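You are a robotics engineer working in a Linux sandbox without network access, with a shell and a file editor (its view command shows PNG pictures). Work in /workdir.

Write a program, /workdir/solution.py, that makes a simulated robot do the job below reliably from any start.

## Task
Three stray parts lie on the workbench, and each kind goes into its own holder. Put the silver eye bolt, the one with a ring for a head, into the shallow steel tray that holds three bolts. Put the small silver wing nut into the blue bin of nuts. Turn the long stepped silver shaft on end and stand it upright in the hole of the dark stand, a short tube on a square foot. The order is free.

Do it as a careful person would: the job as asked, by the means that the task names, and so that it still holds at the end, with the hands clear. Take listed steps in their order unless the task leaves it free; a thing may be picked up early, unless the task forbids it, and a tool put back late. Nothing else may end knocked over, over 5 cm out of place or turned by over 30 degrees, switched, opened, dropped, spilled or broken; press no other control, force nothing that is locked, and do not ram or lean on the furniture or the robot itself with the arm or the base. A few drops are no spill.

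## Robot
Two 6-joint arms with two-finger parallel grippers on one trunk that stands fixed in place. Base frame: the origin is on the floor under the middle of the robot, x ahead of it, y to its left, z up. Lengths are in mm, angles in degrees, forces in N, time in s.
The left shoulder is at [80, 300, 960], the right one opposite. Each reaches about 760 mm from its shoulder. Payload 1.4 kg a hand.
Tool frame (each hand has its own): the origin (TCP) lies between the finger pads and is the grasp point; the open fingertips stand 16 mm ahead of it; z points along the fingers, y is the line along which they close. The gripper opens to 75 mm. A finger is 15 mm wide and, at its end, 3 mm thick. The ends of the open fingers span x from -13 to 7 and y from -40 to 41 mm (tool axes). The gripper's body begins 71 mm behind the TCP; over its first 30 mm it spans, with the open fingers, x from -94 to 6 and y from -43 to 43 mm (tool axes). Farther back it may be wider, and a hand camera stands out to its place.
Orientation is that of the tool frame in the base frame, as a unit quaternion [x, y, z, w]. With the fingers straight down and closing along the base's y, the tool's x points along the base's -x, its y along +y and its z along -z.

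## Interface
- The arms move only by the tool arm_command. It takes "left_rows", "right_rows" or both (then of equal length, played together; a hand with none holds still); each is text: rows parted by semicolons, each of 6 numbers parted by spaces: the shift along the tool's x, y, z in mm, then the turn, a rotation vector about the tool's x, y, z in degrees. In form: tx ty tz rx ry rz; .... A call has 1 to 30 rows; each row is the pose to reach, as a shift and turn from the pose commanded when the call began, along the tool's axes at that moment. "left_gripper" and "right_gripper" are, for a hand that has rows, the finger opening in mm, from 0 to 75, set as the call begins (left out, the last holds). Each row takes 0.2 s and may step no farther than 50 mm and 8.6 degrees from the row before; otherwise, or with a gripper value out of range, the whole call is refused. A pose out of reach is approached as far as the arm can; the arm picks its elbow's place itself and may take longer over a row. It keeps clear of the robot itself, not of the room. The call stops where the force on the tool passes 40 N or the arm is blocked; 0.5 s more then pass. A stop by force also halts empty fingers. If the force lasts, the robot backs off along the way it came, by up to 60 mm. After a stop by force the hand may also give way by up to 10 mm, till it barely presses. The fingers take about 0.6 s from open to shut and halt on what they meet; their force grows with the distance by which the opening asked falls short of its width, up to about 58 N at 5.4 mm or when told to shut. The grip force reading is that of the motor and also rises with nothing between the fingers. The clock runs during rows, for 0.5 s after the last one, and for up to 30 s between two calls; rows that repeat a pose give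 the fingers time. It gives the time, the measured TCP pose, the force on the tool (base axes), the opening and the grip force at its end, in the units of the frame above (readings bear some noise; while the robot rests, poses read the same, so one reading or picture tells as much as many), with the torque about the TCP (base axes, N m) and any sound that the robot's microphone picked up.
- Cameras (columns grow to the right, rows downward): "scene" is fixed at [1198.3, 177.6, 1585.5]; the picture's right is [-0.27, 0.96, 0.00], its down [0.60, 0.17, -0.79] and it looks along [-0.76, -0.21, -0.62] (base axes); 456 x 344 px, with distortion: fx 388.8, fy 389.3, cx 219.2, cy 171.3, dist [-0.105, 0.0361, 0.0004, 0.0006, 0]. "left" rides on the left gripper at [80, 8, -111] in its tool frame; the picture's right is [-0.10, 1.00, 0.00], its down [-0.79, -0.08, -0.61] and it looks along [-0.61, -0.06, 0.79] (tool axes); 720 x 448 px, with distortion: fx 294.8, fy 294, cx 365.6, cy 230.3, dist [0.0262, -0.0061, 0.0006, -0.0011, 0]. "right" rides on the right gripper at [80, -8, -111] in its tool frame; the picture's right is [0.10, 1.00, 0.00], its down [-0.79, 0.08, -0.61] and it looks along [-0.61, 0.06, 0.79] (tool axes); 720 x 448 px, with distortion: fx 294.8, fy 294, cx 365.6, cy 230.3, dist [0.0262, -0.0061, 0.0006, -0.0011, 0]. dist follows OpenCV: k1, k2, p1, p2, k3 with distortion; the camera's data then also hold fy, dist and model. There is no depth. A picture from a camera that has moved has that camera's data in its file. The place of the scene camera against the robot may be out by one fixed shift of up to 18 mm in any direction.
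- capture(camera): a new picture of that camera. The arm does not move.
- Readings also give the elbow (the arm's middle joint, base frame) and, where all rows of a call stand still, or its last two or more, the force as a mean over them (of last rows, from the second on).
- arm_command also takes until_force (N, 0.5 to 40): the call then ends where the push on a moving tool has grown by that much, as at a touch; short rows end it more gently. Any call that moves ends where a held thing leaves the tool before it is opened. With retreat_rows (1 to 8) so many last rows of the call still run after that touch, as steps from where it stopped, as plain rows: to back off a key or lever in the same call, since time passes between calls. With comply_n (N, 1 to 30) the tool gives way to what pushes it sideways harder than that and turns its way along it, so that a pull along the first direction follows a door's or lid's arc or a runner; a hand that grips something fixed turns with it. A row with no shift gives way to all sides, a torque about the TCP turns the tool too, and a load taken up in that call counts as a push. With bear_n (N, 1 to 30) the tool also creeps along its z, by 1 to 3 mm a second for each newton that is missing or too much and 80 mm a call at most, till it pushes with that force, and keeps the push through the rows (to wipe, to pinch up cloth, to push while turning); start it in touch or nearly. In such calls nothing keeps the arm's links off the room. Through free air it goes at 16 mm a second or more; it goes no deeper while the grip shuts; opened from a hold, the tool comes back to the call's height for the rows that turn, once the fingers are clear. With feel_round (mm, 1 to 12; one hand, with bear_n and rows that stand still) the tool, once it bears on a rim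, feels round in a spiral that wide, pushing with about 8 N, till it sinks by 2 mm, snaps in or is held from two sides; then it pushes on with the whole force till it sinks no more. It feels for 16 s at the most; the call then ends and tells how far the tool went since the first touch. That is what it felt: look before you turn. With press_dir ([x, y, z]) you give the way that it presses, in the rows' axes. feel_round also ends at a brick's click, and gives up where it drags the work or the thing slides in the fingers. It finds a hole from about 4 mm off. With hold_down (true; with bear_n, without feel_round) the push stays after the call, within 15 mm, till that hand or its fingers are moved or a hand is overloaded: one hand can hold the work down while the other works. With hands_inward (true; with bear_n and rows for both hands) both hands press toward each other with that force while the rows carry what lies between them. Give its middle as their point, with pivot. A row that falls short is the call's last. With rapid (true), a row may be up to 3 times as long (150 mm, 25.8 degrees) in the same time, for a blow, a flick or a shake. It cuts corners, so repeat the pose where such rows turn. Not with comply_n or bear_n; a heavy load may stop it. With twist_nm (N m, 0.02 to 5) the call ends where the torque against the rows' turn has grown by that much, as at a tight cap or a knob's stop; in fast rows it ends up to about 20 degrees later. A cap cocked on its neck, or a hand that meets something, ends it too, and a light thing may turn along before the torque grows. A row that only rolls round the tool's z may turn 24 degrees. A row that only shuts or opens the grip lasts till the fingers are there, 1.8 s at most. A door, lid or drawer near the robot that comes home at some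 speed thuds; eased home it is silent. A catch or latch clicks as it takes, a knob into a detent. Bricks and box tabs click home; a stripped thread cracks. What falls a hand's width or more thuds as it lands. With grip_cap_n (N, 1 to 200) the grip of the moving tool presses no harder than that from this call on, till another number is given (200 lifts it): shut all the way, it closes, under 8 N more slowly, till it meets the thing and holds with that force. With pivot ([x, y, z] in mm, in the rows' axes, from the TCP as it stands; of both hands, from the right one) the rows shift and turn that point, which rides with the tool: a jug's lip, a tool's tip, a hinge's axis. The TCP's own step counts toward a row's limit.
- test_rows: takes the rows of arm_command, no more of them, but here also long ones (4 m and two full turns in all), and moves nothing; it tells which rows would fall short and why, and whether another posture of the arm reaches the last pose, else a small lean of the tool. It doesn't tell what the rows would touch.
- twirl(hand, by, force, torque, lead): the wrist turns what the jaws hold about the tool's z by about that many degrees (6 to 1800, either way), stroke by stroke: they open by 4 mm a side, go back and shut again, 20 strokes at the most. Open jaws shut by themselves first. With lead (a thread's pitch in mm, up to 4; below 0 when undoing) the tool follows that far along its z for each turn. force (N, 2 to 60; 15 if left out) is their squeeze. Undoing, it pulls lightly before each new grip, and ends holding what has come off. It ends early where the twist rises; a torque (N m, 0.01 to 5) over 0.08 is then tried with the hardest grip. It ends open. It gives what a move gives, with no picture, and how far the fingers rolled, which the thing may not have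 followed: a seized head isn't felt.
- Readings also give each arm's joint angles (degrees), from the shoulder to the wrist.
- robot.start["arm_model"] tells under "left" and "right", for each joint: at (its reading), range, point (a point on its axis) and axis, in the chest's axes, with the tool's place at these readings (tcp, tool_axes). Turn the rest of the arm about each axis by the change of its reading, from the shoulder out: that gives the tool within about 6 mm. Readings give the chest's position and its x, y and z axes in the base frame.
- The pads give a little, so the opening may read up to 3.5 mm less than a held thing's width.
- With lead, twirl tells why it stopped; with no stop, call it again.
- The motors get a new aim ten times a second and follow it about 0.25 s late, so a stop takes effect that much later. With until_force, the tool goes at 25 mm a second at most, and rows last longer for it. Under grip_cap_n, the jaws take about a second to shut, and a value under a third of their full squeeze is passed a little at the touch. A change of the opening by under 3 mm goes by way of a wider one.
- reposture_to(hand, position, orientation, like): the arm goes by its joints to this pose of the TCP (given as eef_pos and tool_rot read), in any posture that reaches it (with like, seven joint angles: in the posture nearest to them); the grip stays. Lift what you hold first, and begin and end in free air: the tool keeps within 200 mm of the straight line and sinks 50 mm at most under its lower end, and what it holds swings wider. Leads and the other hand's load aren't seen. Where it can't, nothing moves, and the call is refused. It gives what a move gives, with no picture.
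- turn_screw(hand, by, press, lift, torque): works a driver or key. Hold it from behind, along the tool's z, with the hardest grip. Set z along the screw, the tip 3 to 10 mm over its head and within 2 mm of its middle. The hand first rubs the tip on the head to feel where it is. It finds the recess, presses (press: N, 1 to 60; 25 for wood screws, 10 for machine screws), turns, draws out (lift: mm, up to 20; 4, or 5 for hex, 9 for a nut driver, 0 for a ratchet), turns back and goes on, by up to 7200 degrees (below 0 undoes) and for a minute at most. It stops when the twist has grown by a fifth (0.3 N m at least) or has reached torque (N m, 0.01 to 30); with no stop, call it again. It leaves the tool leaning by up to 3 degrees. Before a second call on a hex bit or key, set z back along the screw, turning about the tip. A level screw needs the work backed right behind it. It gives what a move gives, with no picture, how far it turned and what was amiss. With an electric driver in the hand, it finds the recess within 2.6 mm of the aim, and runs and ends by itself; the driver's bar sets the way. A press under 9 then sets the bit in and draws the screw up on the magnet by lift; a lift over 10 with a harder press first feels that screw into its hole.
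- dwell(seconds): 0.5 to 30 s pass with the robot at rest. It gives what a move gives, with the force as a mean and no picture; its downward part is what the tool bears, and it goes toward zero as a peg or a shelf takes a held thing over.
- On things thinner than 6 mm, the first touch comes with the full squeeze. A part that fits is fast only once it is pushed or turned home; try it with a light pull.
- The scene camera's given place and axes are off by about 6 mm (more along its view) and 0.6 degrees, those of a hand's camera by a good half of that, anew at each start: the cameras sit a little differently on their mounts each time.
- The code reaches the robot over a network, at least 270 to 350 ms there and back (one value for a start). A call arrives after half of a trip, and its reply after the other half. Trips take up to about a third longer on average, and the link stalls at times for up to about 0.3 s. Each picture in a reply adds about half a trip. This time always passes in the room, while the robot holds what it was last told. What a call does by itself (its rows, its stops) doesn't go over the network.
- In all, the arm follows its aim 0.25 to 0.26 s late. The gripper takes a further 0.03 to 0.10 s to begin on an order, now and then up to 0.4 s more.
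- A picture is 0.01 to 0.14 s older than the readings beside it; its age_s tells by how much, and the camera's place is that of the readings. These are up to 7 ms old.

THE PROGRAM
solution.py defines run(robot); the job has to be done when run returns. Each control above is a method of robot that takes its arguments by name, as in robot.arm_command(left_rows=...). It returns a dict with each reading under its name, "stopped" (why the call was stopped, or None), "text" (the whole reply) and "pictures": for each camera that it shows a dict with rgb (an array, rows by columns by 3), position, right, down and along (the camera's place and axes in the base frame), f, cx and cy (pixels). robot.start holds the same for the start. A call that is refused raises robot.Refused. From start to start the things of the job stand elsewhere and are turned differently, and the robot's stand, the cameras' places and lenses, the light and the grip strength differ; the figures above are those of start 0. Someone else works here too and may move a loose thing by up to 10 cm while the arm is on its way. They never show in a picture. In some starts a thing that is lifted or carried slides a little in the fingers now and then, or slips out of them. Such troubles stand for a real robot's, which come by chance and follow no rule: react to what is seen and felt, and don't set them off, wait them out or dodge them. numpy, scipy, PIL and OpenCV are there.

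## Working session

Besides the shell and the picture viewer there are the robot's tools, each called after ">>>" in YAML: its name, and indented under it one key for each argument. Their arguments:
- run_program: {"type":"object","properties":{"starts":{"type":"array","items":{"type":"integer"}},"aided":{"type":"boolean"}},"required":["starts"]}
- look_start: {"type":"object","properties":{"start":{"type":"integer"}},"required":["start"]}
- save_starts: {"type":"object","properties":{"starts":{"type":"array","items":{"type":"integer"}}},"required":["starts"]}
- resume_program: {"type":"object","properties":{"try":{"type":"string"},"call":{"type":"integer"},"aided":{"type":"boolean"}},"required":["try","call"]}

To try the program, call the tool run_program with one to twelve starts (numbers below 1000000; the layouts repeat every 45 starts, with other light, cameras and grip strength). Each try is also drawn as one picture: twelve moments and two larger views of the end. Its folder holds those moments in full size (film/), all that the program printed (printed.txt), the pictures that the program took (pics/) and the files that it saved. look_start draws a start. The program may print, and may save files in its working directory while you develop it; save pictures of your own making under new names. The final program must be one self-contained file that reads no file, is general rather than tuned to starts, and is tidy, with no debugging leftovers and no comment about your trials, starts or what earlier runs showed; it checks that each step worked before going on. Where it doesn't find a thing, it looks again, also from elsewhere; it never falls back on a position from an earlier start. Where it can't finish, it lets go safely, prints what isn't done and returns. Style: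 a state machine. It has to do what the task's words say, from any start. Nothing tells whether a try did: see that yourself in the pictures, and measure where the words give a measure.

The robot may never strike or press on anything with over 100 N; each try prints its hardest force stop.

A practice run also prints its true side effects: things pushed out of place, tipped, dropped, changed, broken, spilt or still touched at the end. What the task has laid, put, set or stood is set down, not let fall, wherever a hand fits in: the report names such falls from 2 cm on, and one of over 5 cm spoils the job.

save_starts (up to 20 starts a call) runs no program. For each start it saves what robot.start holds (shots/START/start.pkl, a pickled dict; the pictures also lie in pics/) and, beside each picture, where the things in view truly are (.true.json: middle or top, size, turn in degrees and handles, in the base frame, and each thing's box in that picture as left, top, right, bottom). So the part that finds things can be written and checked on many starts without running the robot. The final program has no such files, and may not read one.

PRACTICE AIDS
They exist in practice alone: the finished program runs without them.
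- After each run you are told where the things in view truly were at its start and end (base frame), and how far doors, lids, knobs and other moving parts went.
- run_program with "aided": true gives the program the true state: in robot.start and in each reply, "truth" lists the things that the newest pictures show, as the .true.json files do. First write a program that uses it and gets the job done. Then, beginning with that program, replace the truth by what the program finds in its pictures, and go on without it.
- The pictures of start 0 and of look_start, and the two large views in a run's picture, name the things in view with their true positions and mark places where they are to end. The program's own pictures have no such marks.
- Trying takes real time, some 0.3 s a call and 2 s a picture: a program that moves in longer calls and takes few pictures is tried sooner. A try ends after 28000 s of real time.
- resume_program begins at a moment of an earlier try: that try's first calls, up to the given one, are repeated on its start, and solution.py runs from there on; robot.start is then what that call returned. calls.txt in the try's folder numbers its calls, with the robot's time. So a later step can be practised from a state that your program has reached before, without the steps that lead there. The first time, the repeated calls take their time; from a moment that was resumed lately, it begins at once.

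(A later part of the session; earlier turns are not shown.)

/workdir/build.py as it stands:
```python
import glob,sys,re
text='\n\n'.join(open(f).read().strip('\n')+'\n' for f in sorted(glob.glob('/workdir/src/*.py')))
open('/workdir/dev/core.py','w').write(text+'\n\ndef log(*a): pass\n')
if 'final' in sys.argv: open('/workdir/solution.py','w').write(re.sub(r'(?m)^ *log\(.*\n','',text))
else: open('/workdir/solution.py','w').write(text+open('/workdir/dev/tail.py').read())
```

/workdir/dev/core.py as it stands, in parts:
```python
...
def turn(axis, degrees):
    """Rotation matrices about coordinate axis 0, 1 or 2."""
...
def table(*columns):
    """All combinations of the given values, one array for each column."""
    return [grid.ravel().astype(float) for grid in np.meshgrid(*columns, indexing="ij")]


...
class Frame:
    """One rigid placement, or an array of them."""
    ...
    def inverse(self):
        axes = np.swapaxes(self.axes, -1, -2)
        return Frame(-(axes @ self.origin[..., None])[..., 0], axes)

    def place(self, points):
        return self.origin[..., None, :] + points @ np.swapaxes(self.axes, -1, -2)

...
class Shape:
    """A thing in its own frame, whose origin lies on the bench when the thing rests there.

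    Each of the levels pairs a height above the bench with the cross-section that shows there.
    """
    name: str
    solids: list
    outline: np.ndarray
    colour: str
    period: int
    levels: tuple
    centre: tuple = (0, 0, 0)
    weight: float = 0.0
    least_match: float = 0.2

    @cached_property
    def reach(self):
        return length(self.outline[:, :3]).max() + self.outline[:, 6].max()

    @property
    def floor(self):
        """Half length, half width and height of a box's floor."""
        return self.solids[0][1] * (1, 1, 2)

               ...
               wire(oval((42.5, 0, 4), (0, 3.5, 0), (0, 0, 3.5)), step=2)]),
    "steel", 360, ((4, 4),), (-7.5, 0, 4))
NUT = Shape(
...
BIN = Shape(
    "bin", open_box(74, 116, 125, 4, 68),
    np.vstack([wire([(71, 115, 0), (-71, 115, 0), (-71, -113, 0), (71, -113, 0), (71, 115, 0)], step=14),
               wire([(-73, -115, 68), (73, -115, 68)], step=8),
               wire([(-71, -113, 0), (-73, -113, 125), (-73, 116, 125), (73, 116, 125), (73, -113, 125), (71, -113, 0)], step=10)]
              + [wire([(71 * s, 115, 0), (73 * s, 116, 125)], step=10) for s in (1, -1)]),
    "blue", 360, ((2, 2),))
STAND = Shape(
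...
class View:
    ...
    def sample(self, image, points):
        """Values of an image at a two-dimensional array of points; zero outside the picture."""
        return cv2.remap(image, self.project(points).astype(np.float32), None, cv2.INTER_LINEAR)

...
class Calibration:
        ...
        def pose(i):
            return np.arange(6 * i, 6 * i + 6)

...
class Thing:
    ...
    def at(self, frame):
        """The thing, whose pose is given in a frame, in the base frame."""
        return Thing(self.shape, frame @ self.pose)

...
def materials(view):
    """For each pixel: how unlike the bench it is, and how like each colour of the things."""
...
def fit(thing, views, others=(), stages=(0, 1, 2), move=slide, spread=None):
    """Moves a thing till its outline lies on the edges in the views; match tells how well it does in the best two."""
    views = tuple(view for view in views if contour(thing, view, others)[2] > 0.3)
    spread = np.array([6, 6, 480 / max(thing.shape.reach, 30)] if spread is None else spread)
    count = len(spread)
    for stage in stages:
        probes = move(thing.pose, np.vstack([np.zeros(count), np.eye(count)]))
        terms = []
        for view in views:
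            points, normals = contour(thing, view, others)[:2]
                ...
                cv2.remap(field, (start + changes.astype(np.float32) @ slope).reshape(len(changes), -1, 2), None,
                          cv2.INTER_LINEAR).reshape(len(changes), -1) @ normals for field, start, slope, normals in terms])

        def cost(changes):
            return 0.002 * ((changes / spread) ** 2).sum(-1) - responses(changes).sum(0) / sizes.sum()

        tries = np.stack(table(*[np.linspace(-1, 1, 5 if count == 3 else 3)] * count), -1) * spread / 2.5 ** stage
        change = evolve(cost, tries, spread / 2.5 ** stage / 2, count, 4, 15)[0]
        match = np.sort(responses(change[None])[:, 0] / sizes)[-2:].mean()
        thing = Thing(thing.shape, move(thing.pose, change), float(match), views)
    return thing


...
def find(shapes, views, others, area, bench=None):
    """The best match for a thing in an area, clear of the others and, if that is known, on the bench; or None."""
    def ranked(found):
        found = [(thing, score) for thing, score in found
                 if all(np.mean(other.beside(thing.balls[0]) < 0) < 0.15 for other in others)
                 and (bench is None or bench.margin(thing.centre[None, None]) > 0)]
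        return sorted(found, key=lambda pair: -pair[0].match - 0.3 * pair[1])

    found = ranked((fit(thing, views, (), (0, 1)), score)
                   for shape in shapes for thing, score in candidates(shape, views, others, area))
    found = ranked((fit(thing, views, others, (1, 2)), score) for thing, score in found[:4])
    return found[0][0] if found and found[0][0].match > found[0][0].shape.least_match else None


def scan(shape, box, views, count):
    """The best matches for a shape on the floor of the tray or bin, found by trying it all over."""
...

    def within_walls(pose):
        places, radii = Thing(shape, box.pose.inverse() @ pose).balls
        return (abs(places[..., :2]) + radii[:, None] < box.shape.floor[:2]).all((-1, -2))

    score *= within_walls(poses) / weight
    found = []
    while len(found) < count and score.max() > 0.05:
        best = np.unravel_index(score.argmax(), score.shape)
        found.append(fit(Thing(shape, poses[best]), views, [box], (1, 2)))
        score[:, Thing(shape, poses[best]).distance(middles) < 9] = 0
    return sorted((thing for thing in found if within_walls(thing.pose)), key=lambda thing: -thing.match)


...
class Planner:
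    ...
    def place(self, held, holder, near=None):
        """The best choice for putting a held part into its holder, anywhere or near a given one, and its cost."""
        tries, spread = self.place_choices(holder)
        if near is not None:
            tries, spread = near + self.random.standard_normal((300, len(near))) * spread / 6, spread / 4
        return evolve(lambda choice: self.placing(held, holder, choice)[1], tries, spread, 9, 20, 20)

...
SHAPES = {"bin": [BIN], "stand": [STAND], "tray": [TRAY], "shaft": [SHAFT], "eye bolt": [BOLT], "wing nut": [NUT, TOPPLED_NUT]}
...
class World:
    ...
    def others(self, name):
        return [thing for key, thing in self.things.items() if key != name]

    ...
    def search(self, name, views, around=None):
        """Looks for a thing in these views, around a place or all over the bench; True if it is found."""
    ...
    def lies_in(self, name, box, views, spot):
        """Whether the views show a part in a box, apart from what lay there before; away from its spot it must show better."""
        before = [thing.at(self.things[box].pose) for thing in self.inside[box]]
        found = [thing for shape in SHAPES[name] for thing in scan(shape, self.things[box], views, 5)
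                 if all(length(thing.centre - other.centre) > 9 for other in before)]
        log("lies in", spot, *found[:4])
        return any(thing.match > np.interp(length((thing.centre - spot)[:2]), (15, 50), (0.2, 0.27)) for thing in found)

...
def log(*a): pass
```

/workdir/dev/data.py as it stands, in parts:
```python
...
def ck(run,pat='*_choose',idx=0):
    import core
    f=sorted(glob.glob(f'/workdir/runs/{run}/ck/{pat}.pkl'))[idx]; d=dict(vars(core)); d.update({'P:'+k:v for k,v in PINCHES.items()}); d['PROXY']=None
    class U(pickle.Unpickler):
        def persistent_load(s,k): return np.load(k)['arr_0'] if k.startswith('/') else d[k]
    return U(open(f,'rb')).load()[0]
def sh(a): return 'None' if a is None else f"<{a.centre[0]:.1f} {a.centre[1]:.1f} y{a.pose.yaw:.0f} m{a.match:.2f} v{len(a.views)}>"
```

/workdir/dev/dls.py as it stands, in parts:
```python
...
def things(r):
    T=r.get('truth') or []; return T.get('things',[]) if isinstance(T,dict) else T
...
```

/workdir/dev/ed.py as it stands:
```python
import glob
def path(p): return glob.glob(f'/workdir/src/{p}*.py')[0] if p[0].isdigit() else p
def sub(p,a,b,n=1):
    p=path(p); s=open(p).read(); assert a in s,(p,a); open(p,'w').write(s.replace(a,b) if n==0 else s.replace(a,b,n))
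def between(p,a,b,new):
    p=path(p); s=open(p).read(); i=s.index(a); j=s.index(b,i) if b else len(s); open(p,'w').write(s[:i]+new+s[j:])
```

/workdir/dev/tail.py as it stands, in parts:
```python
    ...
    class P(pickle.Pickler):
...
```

```bash
cd /workdir && dev/py - <<'E'
from ed import *
sub('40','''    found = ranked((fit(thing, views, others, (1, 2)), score) for thing, score in found[:4])
    return found[0][0] if found and found[0][0].match > found[0][0].shape.least_match else None
''','''    found = ranked((fit(thing, views, others, (1, 2)), score) for thing, score in found[:4])
    log("found", *[value for pair in found[:2] for value in pair])
    return next((thing for thing, score in found if thing.match - thing.shape.least_match > 0.3 * max(0.7 - score, 0)), None)
''')
sub('25','''    "steel", 360, ((4, 4),), (-7.5, 0, 4))''','''    "steel", 360, ((4, 4),), (-7.5, 0, 4), least_match=0.26)''')
sub('40','''    def within_walls(pose):
        places, radii = Thing(shape, box.pose.inverse() @ pose).balls
        return (abs(places[..., :2]) + radii[:, None] < box.shape.floor[:2]).all((-1, -2))

    score *= within_walls(poses) / weight''','''    def within_walls(pose, play):
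        places, radii = Thing(shape, box.pose.inverse() @ pose).balls
        return (abs(places[..., :2]) + radii[:, None] < box.shape.floor[:2] + play).all((-1, -2))

    score *= within_walls(poses, 1.5) / weight''')
sub('40','within_walls(thing.pose)','within_walls(thing.pose, 2.5)')
sub('65','''        before = [thing.at(self.things[box].pose) for thing in self.inside[box]]
        found = [thing for shape in SHAPES[name] for thing in scan(shape, self.things[box], views, 5)
''','''        seen = fit(self.things[box], views, self.others(box), (1, 2))
        before = [thing.at(seen.pose) for thing in self.inside[box]]
        found = [thing for shape in SHAPES[name] for thing in scan(shape, seen, views, 5)
''')
E
python build.py; cat > dev/ff2.py <<'E'
from data import *
import core
core.log=lambda *a: print('  ',*[sh(x) if isinstance(x,Thing) else (f'{x:.2f}' if isinstance(x,(float,np.floating)) else x) for x in a]) if a[0]!='search' else None
for r in sys.argv[1:]:
    j=ck(r,'*_choose',0); w=j.world; views=w.views[:9]; w.things={}; print(r)
    for n in ('bin','stand','tray','shaft'): print(n,end=''); w.search(n,views)
E
(dev/py dev/ff2.py 019_start8 019_start9 019_start10 > /tmp/a.txt &  dev/py dev/ff2.py 019_start14 019_start15 018_start17 > /tmp/b.txt; wait); cat /tmp/a.txt /tmp/b.txt
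dev/py - <<'E'
from data import *
import core
core.log=lambda *a: print('  ',*[sh(x) if isinstance(x,Thing) else x for x in a])
j=ck('019_start8','*_plan',1); w=j.world; V=[v for v in w.views if v.arm][10:13]; w.things.pop('eye bolt')
for k in (1,2,3): print(w.lies_in('eye bolt','tray',V[:k],np.array([665.9,142.5,870])))
E
```

```text
019_start8
bin   found <646.8 -254.7 y-23 m0.55 v8> 0.40 <641.5 -267.0 y-23 m0.51 v8> 0.32
stand   found <722.4 11.5 y-7 m0.48 v9> 0.58 <722.5 11.4 y83 m0.48 v9> 0.49
tray   found <621.5 150.2 y0 m0.44 v8> 0.70 <621.4 150.2 y0 m0.44 v8> 0.58
shaft   found <530.4 127.4 y-90 m0.33 v6> 0.61 <530.4 127.5 y-90 m0.33 v6> 0.55
019_start9
bin   found <645.1 -284.0 y-161 m0.53 v7> 0.45 <646.0 -286.8 y18 m0.43 v7> 0.45
stand   found <724.5 -23.3 y32 m0.49 v9> 0.67 <724.5 -23.3 y32 m0.49 v9> 0.38
tray   found <669.1 149.2 y-0 m0.41 v8> 0.71 <669.2 149.1 y-0 m0.41 v8> 0.58
shaft   found <580.3 127.0 y-90 m0.30 v8> 0.58 <580.4 127.0 y-90 m0.30 v8> 0.48
019_start10
bin   found <628.7 -160.9 y91 m0.46 v7> 0.50 <630.1 -161.0 y-89 m0.41 v8> 0.50
stand   found <701.3 65.6 y7 m0.46 v8> 0.61 <701.6 65.7 y9 m0.45 v8> 0.50
tray   found <619.4 200.0 y0 m0.45 v8> 0.68 <619.4 200.1 y0 m0.45 v8> 0.55
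shaft   found <528.7 176.8 y-90 m0.32 v6> 0.68 <528.7 176.8 y-90 m0.32 v6> 0.60
019_start14
bin   found <648.5 -217.6 y-37 m0.52 v8> 0.44 <637.7 -231.4 y-37 m0.47 v8> 0.35
stand   found <767.7 29.6 y32 m0.46 v9> 0.61 <767.8 29.7 y32 m0.46 v9> 0.33
tray   found <618.1 200.0 y0 m0.44 v8> 0.71 <618.1 200.0 y0 m0.44 v8> 0.57
shaft   found <529.3 176.7 y-90 m0.34 v6> 0.62 <529.2 182.0 y90 m0.20 v6> 0.61
019_start15
bin   found <578.9 -297.4 y118 m0.48 v7> 0.34 <576.9 -299.2 y-61 m0.46 v7> 0.34
stand   found <706.7 1.2 y21 m0.49 v9> 0.61 <706.7 1.1 y21 m0.49 v9> 0.40
tray   found <618.4 149.9 y0 m0.42 v8> 0.70 <618.3 149.8 y0 m0.42 v8> 0.59
shaft   found <529.6 127.3 y-90 m0.34 v5> 0.58 <529.5 127.3 y-90 m0.34 v5> 0.52
018_start17
bin   found <696.3 -115.9 y178 m0.52 v9> 0.47 <696.1 -119.0 y-2 m0.44 v9> 0.47
stand   found <777.2 62.7 y-2 m0.45 v7> 0.43 <777.2 62.7 y-2 m0.45 v7> 0.29
tray   found <618.4 249.4 y-0 m0.43 v7> 0.69 <618.4 249.4 y0 m0.43 v7> 0.55
shaft   found <529.4 226.5 y-90 m0.35 v6> 0.58 <529.3 232.2 y90 m0.20 v6> 0.57
   lies in [665.9 142.5 870. ] <673.8 151.0 y63 m0.34 v1> <673.9 150.9 y63 m0.34 v1> <642.0 119.5 y-161 m0.30 v1> <624.9 163.4 y-9 m0.22 v1>
True
   lies in [665.9 142.5 870. ] <671.2 145.5 y63 m0.33 v2>
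True
   lies in [665.9 142.5 870. ] <671.4 145.4 y64 m0.35 v3> <641.6 120.5 y-179 m0.22 v3> <595.9 177.5 y-2 m0.21 v3> <565.4 149.8 y103 m0.21 v3>
True
```

```bash
cd /workdir && cat > dev/flip.py <<'E'
from data import *
def allm(t):
    return np.array([fit(t,[v],(),(2,),spread=(1e-3,1e-3,1e-3)).match for v in t.views])
def through(t):
    x,z=table(np.arange(-55,56,10),np.arange(80,116,7)); P=t.pose.place(np.c_[x,x*0+114,z])
    s=np.array([v.sample(materials(v)['blue'],P[None].astype(np.float32))[0] for v in t.views])
    return ((s>0)&(s<128)).sum()/(s>0).sum()
for r in sys.argv[1:]:
    j=ck(r,'*_choose',0); w=j.world; views=w.views[:9]; b=w.things['bin']
    f=fit(Thing(BIN,b.pose@Frame(axes=turn(2,180))),views)
    print(r,f'yaw {b.pose.yaw:.0f} two {b.match:.2f} {f.match:.2f} all {allm(b).mean():.2f} {allm(f).mean():.2f} through {through(b):.2f} {through(f):.2f}',flush=True)
E
(dev/py dev/flip.py 019_start8 019_start9 019_start10 019_start12 018_start3 018_start11 018_start32 > /tmp/a.txt &  dev/py dev/flip.py 019_start14 019_start15 019_start16 019_start26 018_start17 018_start19 > /tmp/b.txt; wait); cat /tmp/a.txt /tmp/b.txt
```

```text
019_start8 yaw -23 two 0.55 0.48 all 0.45 0.33 through 0.45 0.55
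019_start9 yaw -161 two 0.53 0.43 all 0.42 0.33 through 0.16 0.36
019_start10 yaw 91 two 0.46 0.41 all 0.41 0.30 through 0.10 0.76
019_start12 yaw -99 two 0.57 0.39 all 0.48 0.36 through 0.14 0.27
018_start3 yaw -173 two 0.54 0.46 all 0.43 0.37 through 0.28 0.45
018_start11 yaw 123 two 0.50 0.47 all 0.43 0.33 through 0.16 0.67
018_start32 yaw -68 two 0.50 0.33 all 0.41 0.28 through 0.17 0.06
019_start14 yaw -37 two 0.52 0.42 all 0.45 0.34 through 0.43 0.42
019_start15 yaw 118 two 0.48 0.46 all 0.42 0.35 through 0.15 0.79
019_start16 yaw 75 two 0.44 0.39 all 0.41 0.25 through 0.05 0.82
019_start26 yaw -175 two 0.52 0.42 all 0.45 0.36 through 0.27 0.29
018_start17 yaw 178 two 0.52 0.44 all 0.48 0.38 through 0.16 0.37
018_start19 yaw 116 two 0.46 0.42 all 0.42 0.35 through 0.70 0.83
```

```bash
cd /workdir && dev/py - <<'E'
from ed import *
sub('25','''    Each of the levels pairs a height above the bench with the cross-section that shows there.
''','''    Each of the levels pairs a height above the bench with the cross-section that shows there.
    A fit is judged by so many witnesses, the views that it matches best.
''')
sub('25','''    least_match: float = 0.2
''','''    least_match: float = 0.2
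    witnesses: int = 2
''')
sub('25','''    "blue", 360, ((2, 2),))''','''    "blue", 360, ((2, 2),), least_match=0.15, witnesses=9)''')
sub('40','[-2:].mean()','[-thing.shape.witnesses:].mean()')
sub('40','"""Moves a thing till its outline lies on the edges in the views; match tells how well it does in the best two."""','"""Moves a thing till its outline lies on the edges in the views; its match tells how well it does."""')
E
python build.py; W=200 dev/lg 019_start9 | sed -n '/STATE drag/,/STATE raise_shaft/p' | grep -vE "route|unmoved|capture" | head -70
```

```text
> STATE drag shaft
#83 l n 2 pos [582.7, 61.5, 880.5] w 25.5 55.7 |shaft 579 130 876 y0 t90
#84 l n 8 pos [575.1, 50.1, 881.4] w 25.5 56.5 |shaft 569 119 876 y3 t90
> drag [-15. -7.4 -0.4 -0.9 3.1 -0.6]
#85 l n 3 pos [566.9, 45.3, 881.2] w 25.5 55.9 |shaft 562 115 876 y2 t90
> drag [-6.8 -2.6 -0.2 -1.1 3.8 -0.2]
#86 l n 2 pos [563.0, 43.3, 881.4] w 25.4 56.2 |shaft 558 113 876 y2 t90
> drag [-2.9 -0.6 -0.4 -1.2 4.1 -0. ]
> STATE let_lie shaft
#87 l n 2 pos [564.1, 44.4, 880.7] w 25.4 55.9
#88 l n 5 {'g': 29.4} pos [567.2, 43.8, 882.3] w 29.6 0.1 |shaft 565 113 877 y-178 t90
#89 l n 5 {'g': 42.0} pos [567.6, 44.0, 882.6] w 42.8 0.1 |shaft 567 113 877 y-178 t90
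#90 l n 9 pos [559.0, 61.5, 941.3] w 42.2 0.1 |shaft 568 113 876 y-179 t90
> peek left [503. 31.3 977.9] 8.30
#92 l n 17 {'g': 75.0} cpu 19.5 pos [508.7, 30.3, 980.3] w 75.2 0.2
> lies <560.9 109.7 876 y-96 m0.17 v3>
> peek left [603.6 177.9 1005. ] 5.37
#96 l n 21 {'g': 75.0} cpu 5.9 pos [607.1, 176.0, 1006.2] w 75.2 0.1
> peek left [500.7 131.3 1021.6] 8.63
#98 l n 21 {'g': 75.0} cpu 6.6 pos [503.1, 133.0, 1016.5] w 75.2 0.0
> search shaft <568.7 110.2 876 y-89 m0.36 v6>
> STATE plan shaft
> direct left None inf
> shift left [57.9 0.8 32.9 7.3 0. -14.9 -3.2 1.2] 4.35
> STATE approach shaft
#101 l n 16 {'g': 75.0} cpu 47.8 pos [569.2, 71.6, 945.5] w 75.2 0.1
> confirm shaft <568.7 110.1 876 y-89 m0.36 v5> <569.2 110.8 876 y-90 m0.29 v1> 1.35
> STATE grasp shaft
#103 l n 2 {'g': 42.0} cpu 8.4 pos [568.9, 71.9, 945.1] w 42.0 0.1
#104 l n 5 pos [571.9, 63.3, 919.1] w 42.0 0.0
#105 l n 3 pos [571.7, 59.0, 896.6] w 42.0 0.2
#106 l n 2 pos [570.9, 58.7, 893.4] w 42.0 0.1
> near [0.7 -0.3 2.3 -0.1 -0. -0.1]
#107 l n 5 pos [570.8, 56.5, 879.7] w 42.0 0.4
> touch 2 -1.02 [1.6 -1.9 -1. 0. -0.1 0. ]
#108 l n 5 {'g': 0.0} pos [572.4, 55.4, 880.6] w 25.2 55.7 |shaft 568 113 876 y-178 t90
> width 25.20
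> STATE drag shaft
#109 l n 2 pos [573.1, 55.2, 881.0] w 25.2 55.6
#110 l n 5 pos [571.8, 54.8, 881.6] w 25.2 55.7 |shaft 567 113 876 y-178 t90
> drag [-13. -3.4 -1. -0. 2.8 -0.1]
#111 l n 2 pos [566.7, 52.6, 881.5] w 25.2 55.9 |shaft 562 111 876 y-178 t90
> drag [-7.9 -1.2 -0.9 -0.2 3.7 -0.2]
#112 l n 2 pos [561.7, 51.7, 881.5] w 25.2 56.2 |shaft 557 110 876 y-178 t90
> drag [-2.9 -0.3 -0.9 -0.3 4. 0.1]
> STATE let_lie shaft
#113 l n 2 pos [562.7, 52.8, 880.8] w 25.2 56.5
#114 l n 5 {'g': 29.2} pos [564.4, 52.1, 881.7] w 29.3 0.0 |shaft 559 110 876 y-178 t90
#115 l n 5 {'g': 42.0} pos [564.7, 52.2, 881.9] w 42.3 0.2
#116 l n 9 pos [557.0, 69.1, 939.4] w 42.3 0.1
> peek left [507.3 27.1 973.8] 8.16
#118 l n 17 {'g': 75.0} cpu 7.0 pos [511.7, 25.6, 978.8] w 74.9 0.0
> lies <559.8 107.9 876 y-88 m0.29 v3>
> STATE plan shaft
> direct left [1.6 180.8 -6.2 -11. 7.4 163.8 -1.8 -4.3] 3.54
> STATE approach shaft
#122 l n 30 {'g': 75.0} cpu 3.4 pos [525.2, 101.5, 949.5] w 74.9 0.1
#123 l n 6 {'g': 75.0} pos [545.3, 111.1, 949.1] w 74.9 0.1
> confirm shaft <559.9 108.1 876 y-88 m0.29 v3> <559.4 107.5 876 y-88 m0.32 v1> 0.80
> STATE grasp shaft
#125 l n 2 {'g': 46.0} cpu 3.8 pos [545.0, 111.4, 945.6] w 45.7 0.0
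#126 l n 5 pos [550.3, 109.3, 921.9] w 45.7 0.0
#127 l n 3 pos [553.5, 109.0, 901.2] w 45.7 0.1
#128 l n 2 pos [550.8, 108.2, 895.5] w 45.7 0.0
#129 l n 2 pos [550.2, 109.5, 895.9] w 45.7 0.0
#130 l n 2 pos [551.8, 108.8, 898.6] w 45.7 0.0
> near [0.3 -0.2 0.5 0.1 -0. -0.1]
#131 l n 5 pos [555.8, 107.3, 888.1] w 45.7 0.0
> touch 2 4.07 [-1.6 0.1 -6. 0.2 0.5 -0.1]
#132 l n 3 pos [556.0, 107.0, 882.2] w 45.7 0.0
```

>>> run_program:
  starts: [18,20,21,22,23,24,25,27]
  aided: true

```text
start 18: the program ran to its end; ended at 766 s after 309 calls; force stops 0; side effects: none; picture: runs/020_start18/film.png
truly, at the start (base frame, mm): eye bolt middle [608.0, 29.0, 864.0], turned -44.0 degrees; bolt tray middle [620.0, 200.0, 874.0], turned 0.0 degrees; wing nut middle [614.0, 104.0, 870.0], turned 101.0 degrees; parts bin middle [594.0, -153.0, 922.0], turned 99.0 degrees; layshaft middle [529.0, 180.0, 876.0], turned -94.0 degrees; shaft stand middle [763.0, 78.0, 884.0], turned -111.0 degrees; flange bolt middle [621.0, 227.0, 872.0], turned 0.0 degrees; flange bolt middle [611.0, 200.0, 872.0], turned 0.0 degrees; flange bolt middle [601.0, 173.0, 872.0], turned 0.0 degrees; nut middle [560.0, -203.0, 868.0], turned -54.0 degrees; nut middle [590.0, -197.0, 868.0], turned -123.0 degrees; nut middle [590.0, -149.0, 868.0], turned -100.0 degrees; nut middle [578.0, -116.0, 868.0], turned -77.0 degrees; nut middle [635.0, -188.0, 868.0], turned 168.0 degrees; nut middle [617.0, -144.0, 868.0], turned -169.0 degrees; nut middle [621.0, -111.0, 868.0], turned -146.0 degrees
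truly, at the end (base frame, mm): eye bolt middle [661.0, 206.0, 868.0], turned 60.0 degrees; bolt tray middle [618.0, 206.0, 874.0], turned -3.0 degrees; wing nut middle [687.0, -164.0, 874.0], turned 174.0 degrees; parts bin middle [594.0, -153.0, 922.0], turned 99.0 degrees; layshaft middle [758.0, 79.0, 963.0], turned -17.0 degrees; shaft stand middle [758.0, 79.0, 884.0], turned -111.0 degrees; nut middle [560.0, -203.0, 868.0], turned -54.0 degrees; flange bolt middle [621.0, 238.0, 871.0], turned -8.0 degrees; flange bolt middle [609.0, 211.0, 871.0], turned -7.0 degrees; nut middle [590.0, -197.0, 868.0], turned -123.0 degrees; flange bolt middle [598.0, 185.0, 871.0], turned -7.0 degrees; nut middle [590.0, -149.0, 868.0], turned -100.0 degrees; nut middle [635.0, -188.0, 868.0], turned 168.0 degrees; nut middle [578.0, -116.0, 868.0], turned -77.0 degrees; nut middle [617.0, -144.0, 868.0], turned -169.0 degrees; nut middle [659.0, -183.0, 868.0], turned 99.0 degrees
truly, parts that move: ball bearing inner race turns from 0 (shut) to 360 (open) degrees: -0 at the start, -0 to -0 on the way, -0 at the end
All three parts are in their holders.

start 20: the program ran to its end; ended at 673 s after 231 calls; force stops 0; side effects: none; picture: runs/020_start20/film.png
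truly, at the start (base frame, mm): eye bolt middle [520.0, 110.0, 864.0], turned 0.0 degrees; bolt tray middle [620.0, 250.0, 874.0], turned 0.0 degrees; wing nut middle [524.0, 10.0, 870.0], turned 179.0 degrees; parts bin middle [603.0, -206.0, 922.0], turned 137.0 degrees; layshaft middle [529.0, 230.0, 876.0], turned -94.0 degrees; shaft stand middle [655.0, 87.0, 884.0], turned -93.0 degrees; flange bolt middle [601.0, 223.0, 872.0], turned 0.0 degrees; flange bolt middle [611.0, 250.0, 872.0], turned 0.0 degrees; flange bolt middle [621.0, 277.0, 872.0], turned 0.0 degrees; nut middle [568.0, -186.0, 868.0], turned -39.0 degrees; nut middle [606.0, -266.0, 868.0], turned -16.0 degrees; nut middle [597.0, -205.0, 868.0], turned -62.0 degrees; nut middle [626.0, -243.0, 868.0], turned -85.0 degrees; nut middle [599.0, -156.0, 868.0], turned -108.0 degrees; nut middle [616.0, -185.0, 868.0], turned -131.0 degrees; nut middle [617.0, -138.0, 868.0], turned -177.0 degrees
truly, at the end (base frame, mm): eye bolt middle [665.0, 250.0, 868.0], turned 62.0 degrees; bolt tray middle [620.0, 250.0, 874.0], turned 0.0 degrees; wing nut middle [553.0, -267.0, 874.0], turned -144.0 degrees; parts bin middle [603.0, -206.0, 922.0], turned 137.0 degrees; layshaft middle [656.0, 87.0, 963.0], turned -19.0 degrees; shaft stand middle [655.0, 87.0, 884.0], turned -92.0 degrees; nut middle [606.0, -266.0, 868.0], turned -16.0 degrees; nut middle [568.0, -186.0, 868.0], turned -39.0 degrees; flange bolt middle [611.0, 244.0, 871.0], turned 5.0 degrees; flange bolt middle [621.0, 272.0, 871.0], turned 4.0 degrees; flange bolt middle [601.0, 218.0, 871.0], turned 4.0 degrees; nut middle [597.0, -205.0, 868.0], turned -62.0 degrees; nut middle [626.0, -243.0, 868.0], turned -85.0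 degrees; nut middle [616.0, -185.0, 868.0], turned -131.0 degrees; nut middle [599.0, -156.0, 868.0], turned -108.0 degrees; nut middle [657.0, -209.0, 868.0], turned -154.0 degrees
truly, parts that move: ball bearing inner race turns from 0 (shut) to 360 (open) degrees: -0 at the start, -0 to -0 on the way, -0 at the end
A move was stopped: stopped (left hand): the held thing left the tool; the commanded pose is now the measured one
A move was stopped: stopped in row 9 (left hand): the held thing left the tool; the commanded pose is now the measured one
All three parts are in their holders.

start 21: the program ran to its end; ended at 1153 s after 383 calls; force stops 0; side effects: none; picture: runs/020_start21/film.png
truly, at the start (base frame, mm): eye bolt middle [520.0, 60.0, 864.0], turned 0.0 degrees; bolt tray middle [620.0, 200.0, 874.0], turned 0.0 degrees; wing nut middle [617.0, 72.0, 870.0], turned -82.0 degrees; parts bin middle [588.0, -254.0, 922.0], turned -104.0 degrees; layshaft middle [529.0, 180.0, 876.0], turned -94.0 degrees; shaft stand middle [787.0, 75.0, 884.0], turned -86.0 degrees; nut middle [522.0, -275.0, 868.0], turned -58.0 degrees; flange bolt middle [621.0, 227.0, 872.0], turned 0.0 degrees; flange bolt middle [611.0, 200.0, 872.0], turned 0.0 degrees; flange bolt middle [601.0, 173.0, 872.0], turned 0.0 degrees; nut middle [546.0, -282.0, 868.0], turned 11.0 degrees; nut middle [564.0, -253.0, 868.0], turned -12.0 degrees; nut middle [588.0, -294.0, 868.0], turned 80.0 degrees; nut middle [590.0, -260.0, 868.0], turned 57.0 degrees; synchro ring middle [785.0, 280.0, 864.0], turned -90.0 degrees; idler gear middle [790.0, 180.0, 874.0], turned -90.0 degrees
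truly, at the end (base frame, mm): eye bolt middle [661.0, 203.0, 868.0], turned 63.0 degrees; bolt tray middle [620.0, 201.0, 874.0], turned 0.0 degrees; parts bin middle [588.0, -254.0, 922.0], turned -104.0 degrees; layshaft middle [788.0, 74.0, 963.0], turned -46.0 degrees; shaft stand middle [787.0, 75.0, 884.0], turned -86.0 degrees; nut middle [522.0, -275.0, 868.0], turned -58.0 degrees; nut middle [546.0, -282.0, 868.0], turned 11.0 degrees; nut middle [564.0, -253.0, 868.0], turned -12.0 degrees; nut middle [541.0, -201.0, 868.0], turned -104.0 degrees; nut middle [588.0, -294.0, 868.0], turned 80.0 degrees; nut middle [590.0, -260.0, 868.0], turned 57.0 degrees; nut middle [565.0, -205.0, 868.0], turned -35.0 degrees; flange bolt middle [621.0, 222.0, 871.0], turned 4.0 degrees; nut middle [609.0, -215.0, 868.0], turned 34.0 degrees; flange bolt middle [611.0, 195.0, 871.0], turned 4.0 degrees; flange bolt middle [601.0, 179.0, 871.0], turned -4.0 degrees
truly, parts that move: right workbench drawer slides from 0 (shut) to 565 (open) mm: 0 at the start, 0 to 0 on the way, 0 at the end; ball bearing inner race turns from 0 (shut) to 360 (open) degrees: -0 at the start, -0 to -0 on the way, -0 at the end
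All three parts are in their holders.

start 22: the program ran to its end; ended at 672 s after 233 calls; force stops 0; side effects: none; picture: runs/020_start22/film.png
truly, at the start (base frame, mm): eye bolt middle [590.0, 64.0, 864.0], turned -16.0 degrees; bolt tray middle [670.0, 250.0, 874.0], turned 0.0 degrees; wing nut middle [690.0, 60.0, 870.0], turned -17.0 degrees; parts bin middle [669.0, -104.0, 922.0], turned -76.0 degrees; layshaft middle [579.0, 230.0, 876.0], turned -94.0 degrees; shaft stand middle [718.0, 140.0, 884.0], turned -82.0 degrees; flange bolt middle [651.0, 223.0, 872.0], turned 0.0 degrees; flange bolt middle [661.0, 250.0, 872.0], turned 0.0 degrees; nut middle [620.0, -153.0, 868.0], turned -30.0 degrees; nut middle [601.0, -125.0, 868.0], turned -53.0 degrees; flange bolt middle [671.0, 277.0, 872.0], turned 0.0 degrees; nut middle [645.0, -148.0, 868.0], turned 39.0 degrees; nut middle [602.0, -79.0, 868.0], turned -76.0 degrees; nut middle [647.0, -114.0, 868.0], turned 16.0 degrees; nut middle [626.0, -72.0, 868.0], turned -7.0 degrees; nut middle [687.0, -139.0, 868.0], turned 108.0 degrees
truly, at the end (base frame, mm): eye bolt middle [712.0, 249.0, 868.0], turned 64.0 degrees; bolt tray middle [670.0, 250.0, 874.0], turned 0.0 degrees; wing nut middle [635.0, -104.0, 875.0], turned 23.0 degrees; parts bin middle [669.0, -104.0, 922.0], turned -76.0 degrees; layshaft middle [717.0, 141.0, 963.0], turned 29.0 degrees; shaft stand middle [718.0, 140.0, 884.0], turned -82.0 degrees; flange bolt middle [651.0, 228.0, 871.0], turned -4.0 degrees; flange bolt middle [661.0, 255.0, 871.0], turned -4.0 degrees; flange bolt middle [671.0, 277.0, 872.0], turned 0.0 degrees; nut middle [620.0, -153.0, 868.0], turned -30.0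 degrees; nut middle [601.0, -125.0, 868.0], turned -53.0 degrees; nut middle [645.0, -148.0, 868.0], turned 39.0 degrees; nut middle [602.0, -79.0, 868.0], turned -76.0 degrees; nut middle [647.0, -114.0, 868.0], turned 16.0 degrees; nut middle [626.0, -72.0, 868.0], turned -7.0 degrees; nut middle [687.0, -139.0, 868.0], turned 108.0 degrees
All three parts are in their holders.

start 23: the program ran to its end; ended at 913 s after 364 calls; force stops 0; side effects: none; picture: runs/020_start23/film.png
truly, at the start (base frame, mm): eye bolt middle [586.0, 0.0, 864.0], turned -149.0 degrees; bolt tray middle [670.0, 200.0, 874.0], turned 0.0 degrees; wing nut middle [641.0, 104.0, 870.0], turned 29.0 degrees; parts bin middle [669.0, -151.0, 922.0], turned -84.0 degrees; layshaft middle [579.0, 180.0, 876.0], turned -94.0 degrees; shaft stand middle [744.0, 27.0, 884.0], turned -151.0 degrees; nut middle [614.0, -193.0, 868.0], turned -38.0 degrees; nut middle [599.0, -163.0, 868.0], turned -61.0 degrees; nut middle [640.0, -192.0, 868.0], turned 31.0 degrees; flange bolt middle [661.0, 200.0, 872.0], turned 0.0 degrees; flange bolt middle [671.0, 227.0, 872.0], turned 0.0 degrees; flange bolt middle [651.0, 173.0, 872.0], turned 0.0 degrees; nut middle [646.0, -159.0, 868.0], turned 8.0 degrees; nut middle [683.0, -188.0, 868.0], turned 100.0 degrees; nut middle [673.0, -156.0, 868.0], turned 77.0 degrees; right workbench drawer middle [787.0, -149.0, 735.0], slid to 0.0 (shut 0.0, open 565.0)
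truly, at the end (base frame, mm): eye bolt middle [707.0, 195.0, 868.0], turned -118.0 degrees; bolt tray middle [670.0, 200.0, 874.0], turned 0.0 degrees; wing nut middle [657.0, -128.0, 874.0], turned 14.0 degrees; parts bin middle [669.0, -151.0, 922.0], turned -84.0 degrees; layshaft middle [743.0, 27.0, 963.0], turned -12.0 degrees; shaft stand middle [742.0, 27.0, 884.0], turned -151.0 degrees; nut middle [614.0, -193.0, 868.0], turned -38.0 degrees; nut middle [599.0, -163.0, 868.0], turned -61.0 degrees; nut middle [640.0, -192.0, 868.0], turned 31.0 degrees; flange bolt middle [671.0, 232.0, 871.0], turned -4.0 degrees; flange bolt middle [661.0, 205.0, 871.0], turned -4.0 degrees; flange bolt middle [651.0, 178.0, 871.0], turned -4.0 degrees; nut middle [646.0, -159.0, 868.0], turned 8.0 degrees; nut middle [630.0, -114.0, 868.0], turned -15.0 degrees; nut middle [683.0, -188.0, 868.0], turned 100.0 degrees; nut middle [673.0, -156.0, 868.0], turned 77.0 degrees
truly, parts that move: right workbench drawer slides from 0 (shut) to 565 (open) mm: 0 at the start, 0 to 0 on the way, 0 at the end; dowel pin slides from 0 (shut) to 10 (open) mm: 0 at the start, 0 to 0 on the way, 0 at the end; ball bearing inner race turns from 0 (shut) to 360 (open) degrees: -0 at the start, -0 to -0 on the way, -0 at the end
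All three parts are in their holders.

start 24: the program ran to its end; ended at 564 s after 188 calls; force stops 0; side effects: none; picture: runs/020_start24/film.png
truly, at the start (base frame, mm): eye bolt middle [646.0, 45.0, 864.0], turned -42.0 degrees; bolt tray middle [620.0, 200.0, 874.0], turned 0.0 degrees; wing nut middle [519.0, 21.0, 870.0], turned 122.0 degrees; parts bin middle [649.0, -140.0, 922.0], turned 104.0 degrees; layshaft middle [529.0, 180.0, 876.0], turned -94.0 degrees; shaft stand middle [757.0, 91.0, 884.0], turned 167.0 degrees; flange bolt middle [621.0, 227.0, 872.0], turned 0.0 degrees; flange bolt middle [611.0, 200.0, 872.0], turned 0.0 degrees; flange bolt middle [601.0, 173.0, 872.0], turned 0.0 degrees; synchro ring middle [785.0, 280.0, 864.0], turned -90.0 degrees; right workbench drawer middle [737.0, -149.0, 735.0], slid to 0.0 (shut 0.0, open 565.0); round pump cover middle [798.0, 390.0, 867.0], turned -90.0 degrees; idler gear middle [790.0, 180.0, 874.0], turned -90.0 degrees; thrust washer middle [778.0, 503.0, 862.0], turned -90.0 degrees
truly, at the end (base frame, mm): eye bolt middle [667.0, 200.0, 868.0], turned 58.0 degrees; bolt tray middle [619.0, 203.0, 874.0], turned -1.0 degrees; parts bin middle [649.0, -140.0, 922.0], turned 104.0 degrees; layshaft middle [757.0, 91.0, 963.0], turned -17.0 degrees; shaft stand middle [757.0, 91.0, 884.0], turned 167.0 degrees; flange bolt middle [621.0, 235.0, 871.0], turned -6.0 degrees; flange bolt middle [610.0, 208.0, 871.0], turned -6.0 degrees; flange bolt middle [599.0, 181.0, 871.0], turned -5.0 degrees
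truly, parts that move: right workbench drawer slides from 0 (shut) to 565 (open) mm: 0 at the start, 0 to 0 on the way, 0 at the end; dowel pin slides from 0 (shut) to 10 (open) mm: 0 at the start, 0 to 0 on the way, 0 at the end; ball bearing inner race turns from 0 (shut) to 360 (open) degrees: -0 at the start, -0 to -0 on the way, -0 at the end
All three parts are in their holders.

start 25: the program ran to its end; ended at 548 s after 193 calls; force stops 0; side effects: none; picture: runs/020_start25/film.png
truly, at the start (base frame, mm): eye bolt middle [634.0, 29.0, 864.0], turned -59.0 degrees; bolt tray middle [620.0, 200.0, 874.0], turned 0.0 degrees; wing nut middle [549.0, 6.0, 870.0], turned 150.0 degrees; parts bin middle [585.0, -180.0, 922.0], turned -3.0 degrees; layshaft middle [529.0, 180.0, 876.0], turned -94.0 degrees; shaft stand middle [744.0, 40.0, 884.0], turned -40.0 degrees; nut middle [542.0, -237.0, 868.0], turned -3.0 degrees; nut middle [542.0, -212.0, 868.0], turned 66.0 degrees; nut middle [543.0, -167.0, 868.0], turned 135.0 degrees; nut middle [544.0, -136.0, 868.0], turned -156.0 degrees; flange bolt middle [621.0, 227.0, 872.0], turned 0.0 degrees; flange bolt middle [611.0, 200.0, 872.0], turned 0.0 degrees; flange bolt middle [601.0, 173.0, 872.0], turned 0.0 degrees; synchro ring middle [785.0, 280.0, 864.0], turned -90.0 degrees; right workbench drawer middle [737.0, -149.0, 735.0], slid to 0.0 (shut 0.0, open 565.0); idler gear middle [790.0, 180.0, 874.0], turned -90.0 degrees
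truly, at the end (base frame, mm): eye bolt middle [670.0, 198.0, 868.0], turned 63.0 degrees; bolt tray middle [621.0, 200.0, 874.0], turned 0.0 degrees; parts bin middle [585.0, -180.0, 922.0], turned -3.0 degrees; layshaft middle [745.0, 39.0, 963.0], turned -21.0 degrees; shaft stand middle [744.0, 40.0, 884.0], turned -40.0 degrees; nut middle [542.0, -237.0, 868.0], turned -3.0 degrees; nut middle [542.0, -212.0, 868.0], turned 66.0 degrees; nut middle [543.0, -167.0, 868.0], turned 135.0 degrees; nut middle [544.0, -136.0, 868.0], turned -156.0 degrees; flange bolt middle [621.0, 222.0, 871.0], turned 4.0 degrees; flange bolt middle [611.0, 195.0, 871.0], turned 4.0 degrees; flange bolt middle [601.0, 178.0, 871.0], turned -4.0 degrees
truly, parts that move: right workbench drawer slides from 0 (shut) to 565 (open) mm: 0 at the start, 0 to 0 on the way, 0 at the end; ball bearing inner race turns from 0 (shut) to 360 (open) degrees: -0 at the start, -0 to -0 on the way, -0 at the end
All three parts are in their holders.

start 27: the program ran to its end; ended at 665 s after 230 calls; force stops 0; side effects: none; picture: runs/020_start27/film.png
truly, at the start (base frame, mm): eye bolt middle [570.0, 60.0, 864.0], turned 0.0 degrees; bolt tray middle [670.0, 200.0, 874.0], turned 0.0 degrees; wing nut middle [555.0, -4.0, 870.0], turned -146.0 degrees; parts bin middle [687.0, -212.0, 922.0], turned -178.0 degrees; layshaft middle [579.0, 180.0, 876.0], turned -94.0 degrees; shaft stand middle [679.0, 75.0, 884.0], turned 115.0 degrees; flange bolt middle [661.0, 200.0, 872.0], turned 0.0 degrees; flange bolt middle [671.0, 227.0, 872.0], turned 0.0 degrees; flange bolt middle [651.0, 173.0, 872.0], turned 0.0 degrees; nut middle [682.0, -216.0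, 868.0], turned -17.0 degrees; nut middle [681.0, -188.0, 868.0], turned -86.0 degrees; nut middle [680.0, -141.0, 868.0], turned -155.0 degrees; nut middle [732.0, -251.0, 868.0], turned 29.0 degrees; nut middle [730.0, -221.0, 868.0], turned -40.0 degrees; nut middle [727.0, -176.0, 868.0], turned -109.0 degrees; nut middle [725.0, -151.0, 868.0], turned -178.0 degrees
truly, at the end (base frame, mm): eye bolt middle [713.0, 199.0, 868.0], turned 64.0 degrees; bolt tray middle [671.0, 200.0, 874.0], turned 0.0 degrees; wing nut middle [678.0, -121.0, 874.0], turned -110.0 degrees; parts bin middle [655.0, -210.0, 922.0], turned -178.0 degrees; layshaft middle [679.0, 75.0, 963.0], turned -10.0 degrees; shaft stand middle [679.0, 75.0, 884.0], turned 115.0 degrees; nut middle [651.0, -214.0, 868.0], turned -17.0 degrees; nut middle [618.0, -151.0, 868.0], turned -132.0 degrees; flange bolt middle [672.0, 227.0, 872.0], turned 0.0 degrees; flange bolt middle [662.0, 200.0, 872.0], turned 0.0 degrees; flange bolt middle [652.0, 179.0, 871.0], turned -5.0 degrees; nut middle [650.0, -186.0, 868.0], turned -86.0 degrees; nut middle [649.0, -139.0, 868.0], turned -155.0 degrees; nut middle [701.0, -250.0, 868.0], turned 29.0 degrees; nut middle [698.0, -220.0, 868.0], turned -40.0 degrees; nut middle [696.0, -175.0, 868.0], turned -109.0 degrees
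truly, parts that move: vice jaw slides from 0 (shut) to 80 (open) mm: -0 at the start, -0 to -0 on the way, -0 at the end; right workbench drawer slides from 0 (shut) to 565 (open) mm: 0 at the start, 0 to 0 on the way, 0 at the end; ball bearing inner race turns from 0 (shut) to 360 (open) degrees: -0 at the start, -0 to -0 on the way, -0 at the end
All three parts are in their holders.
```

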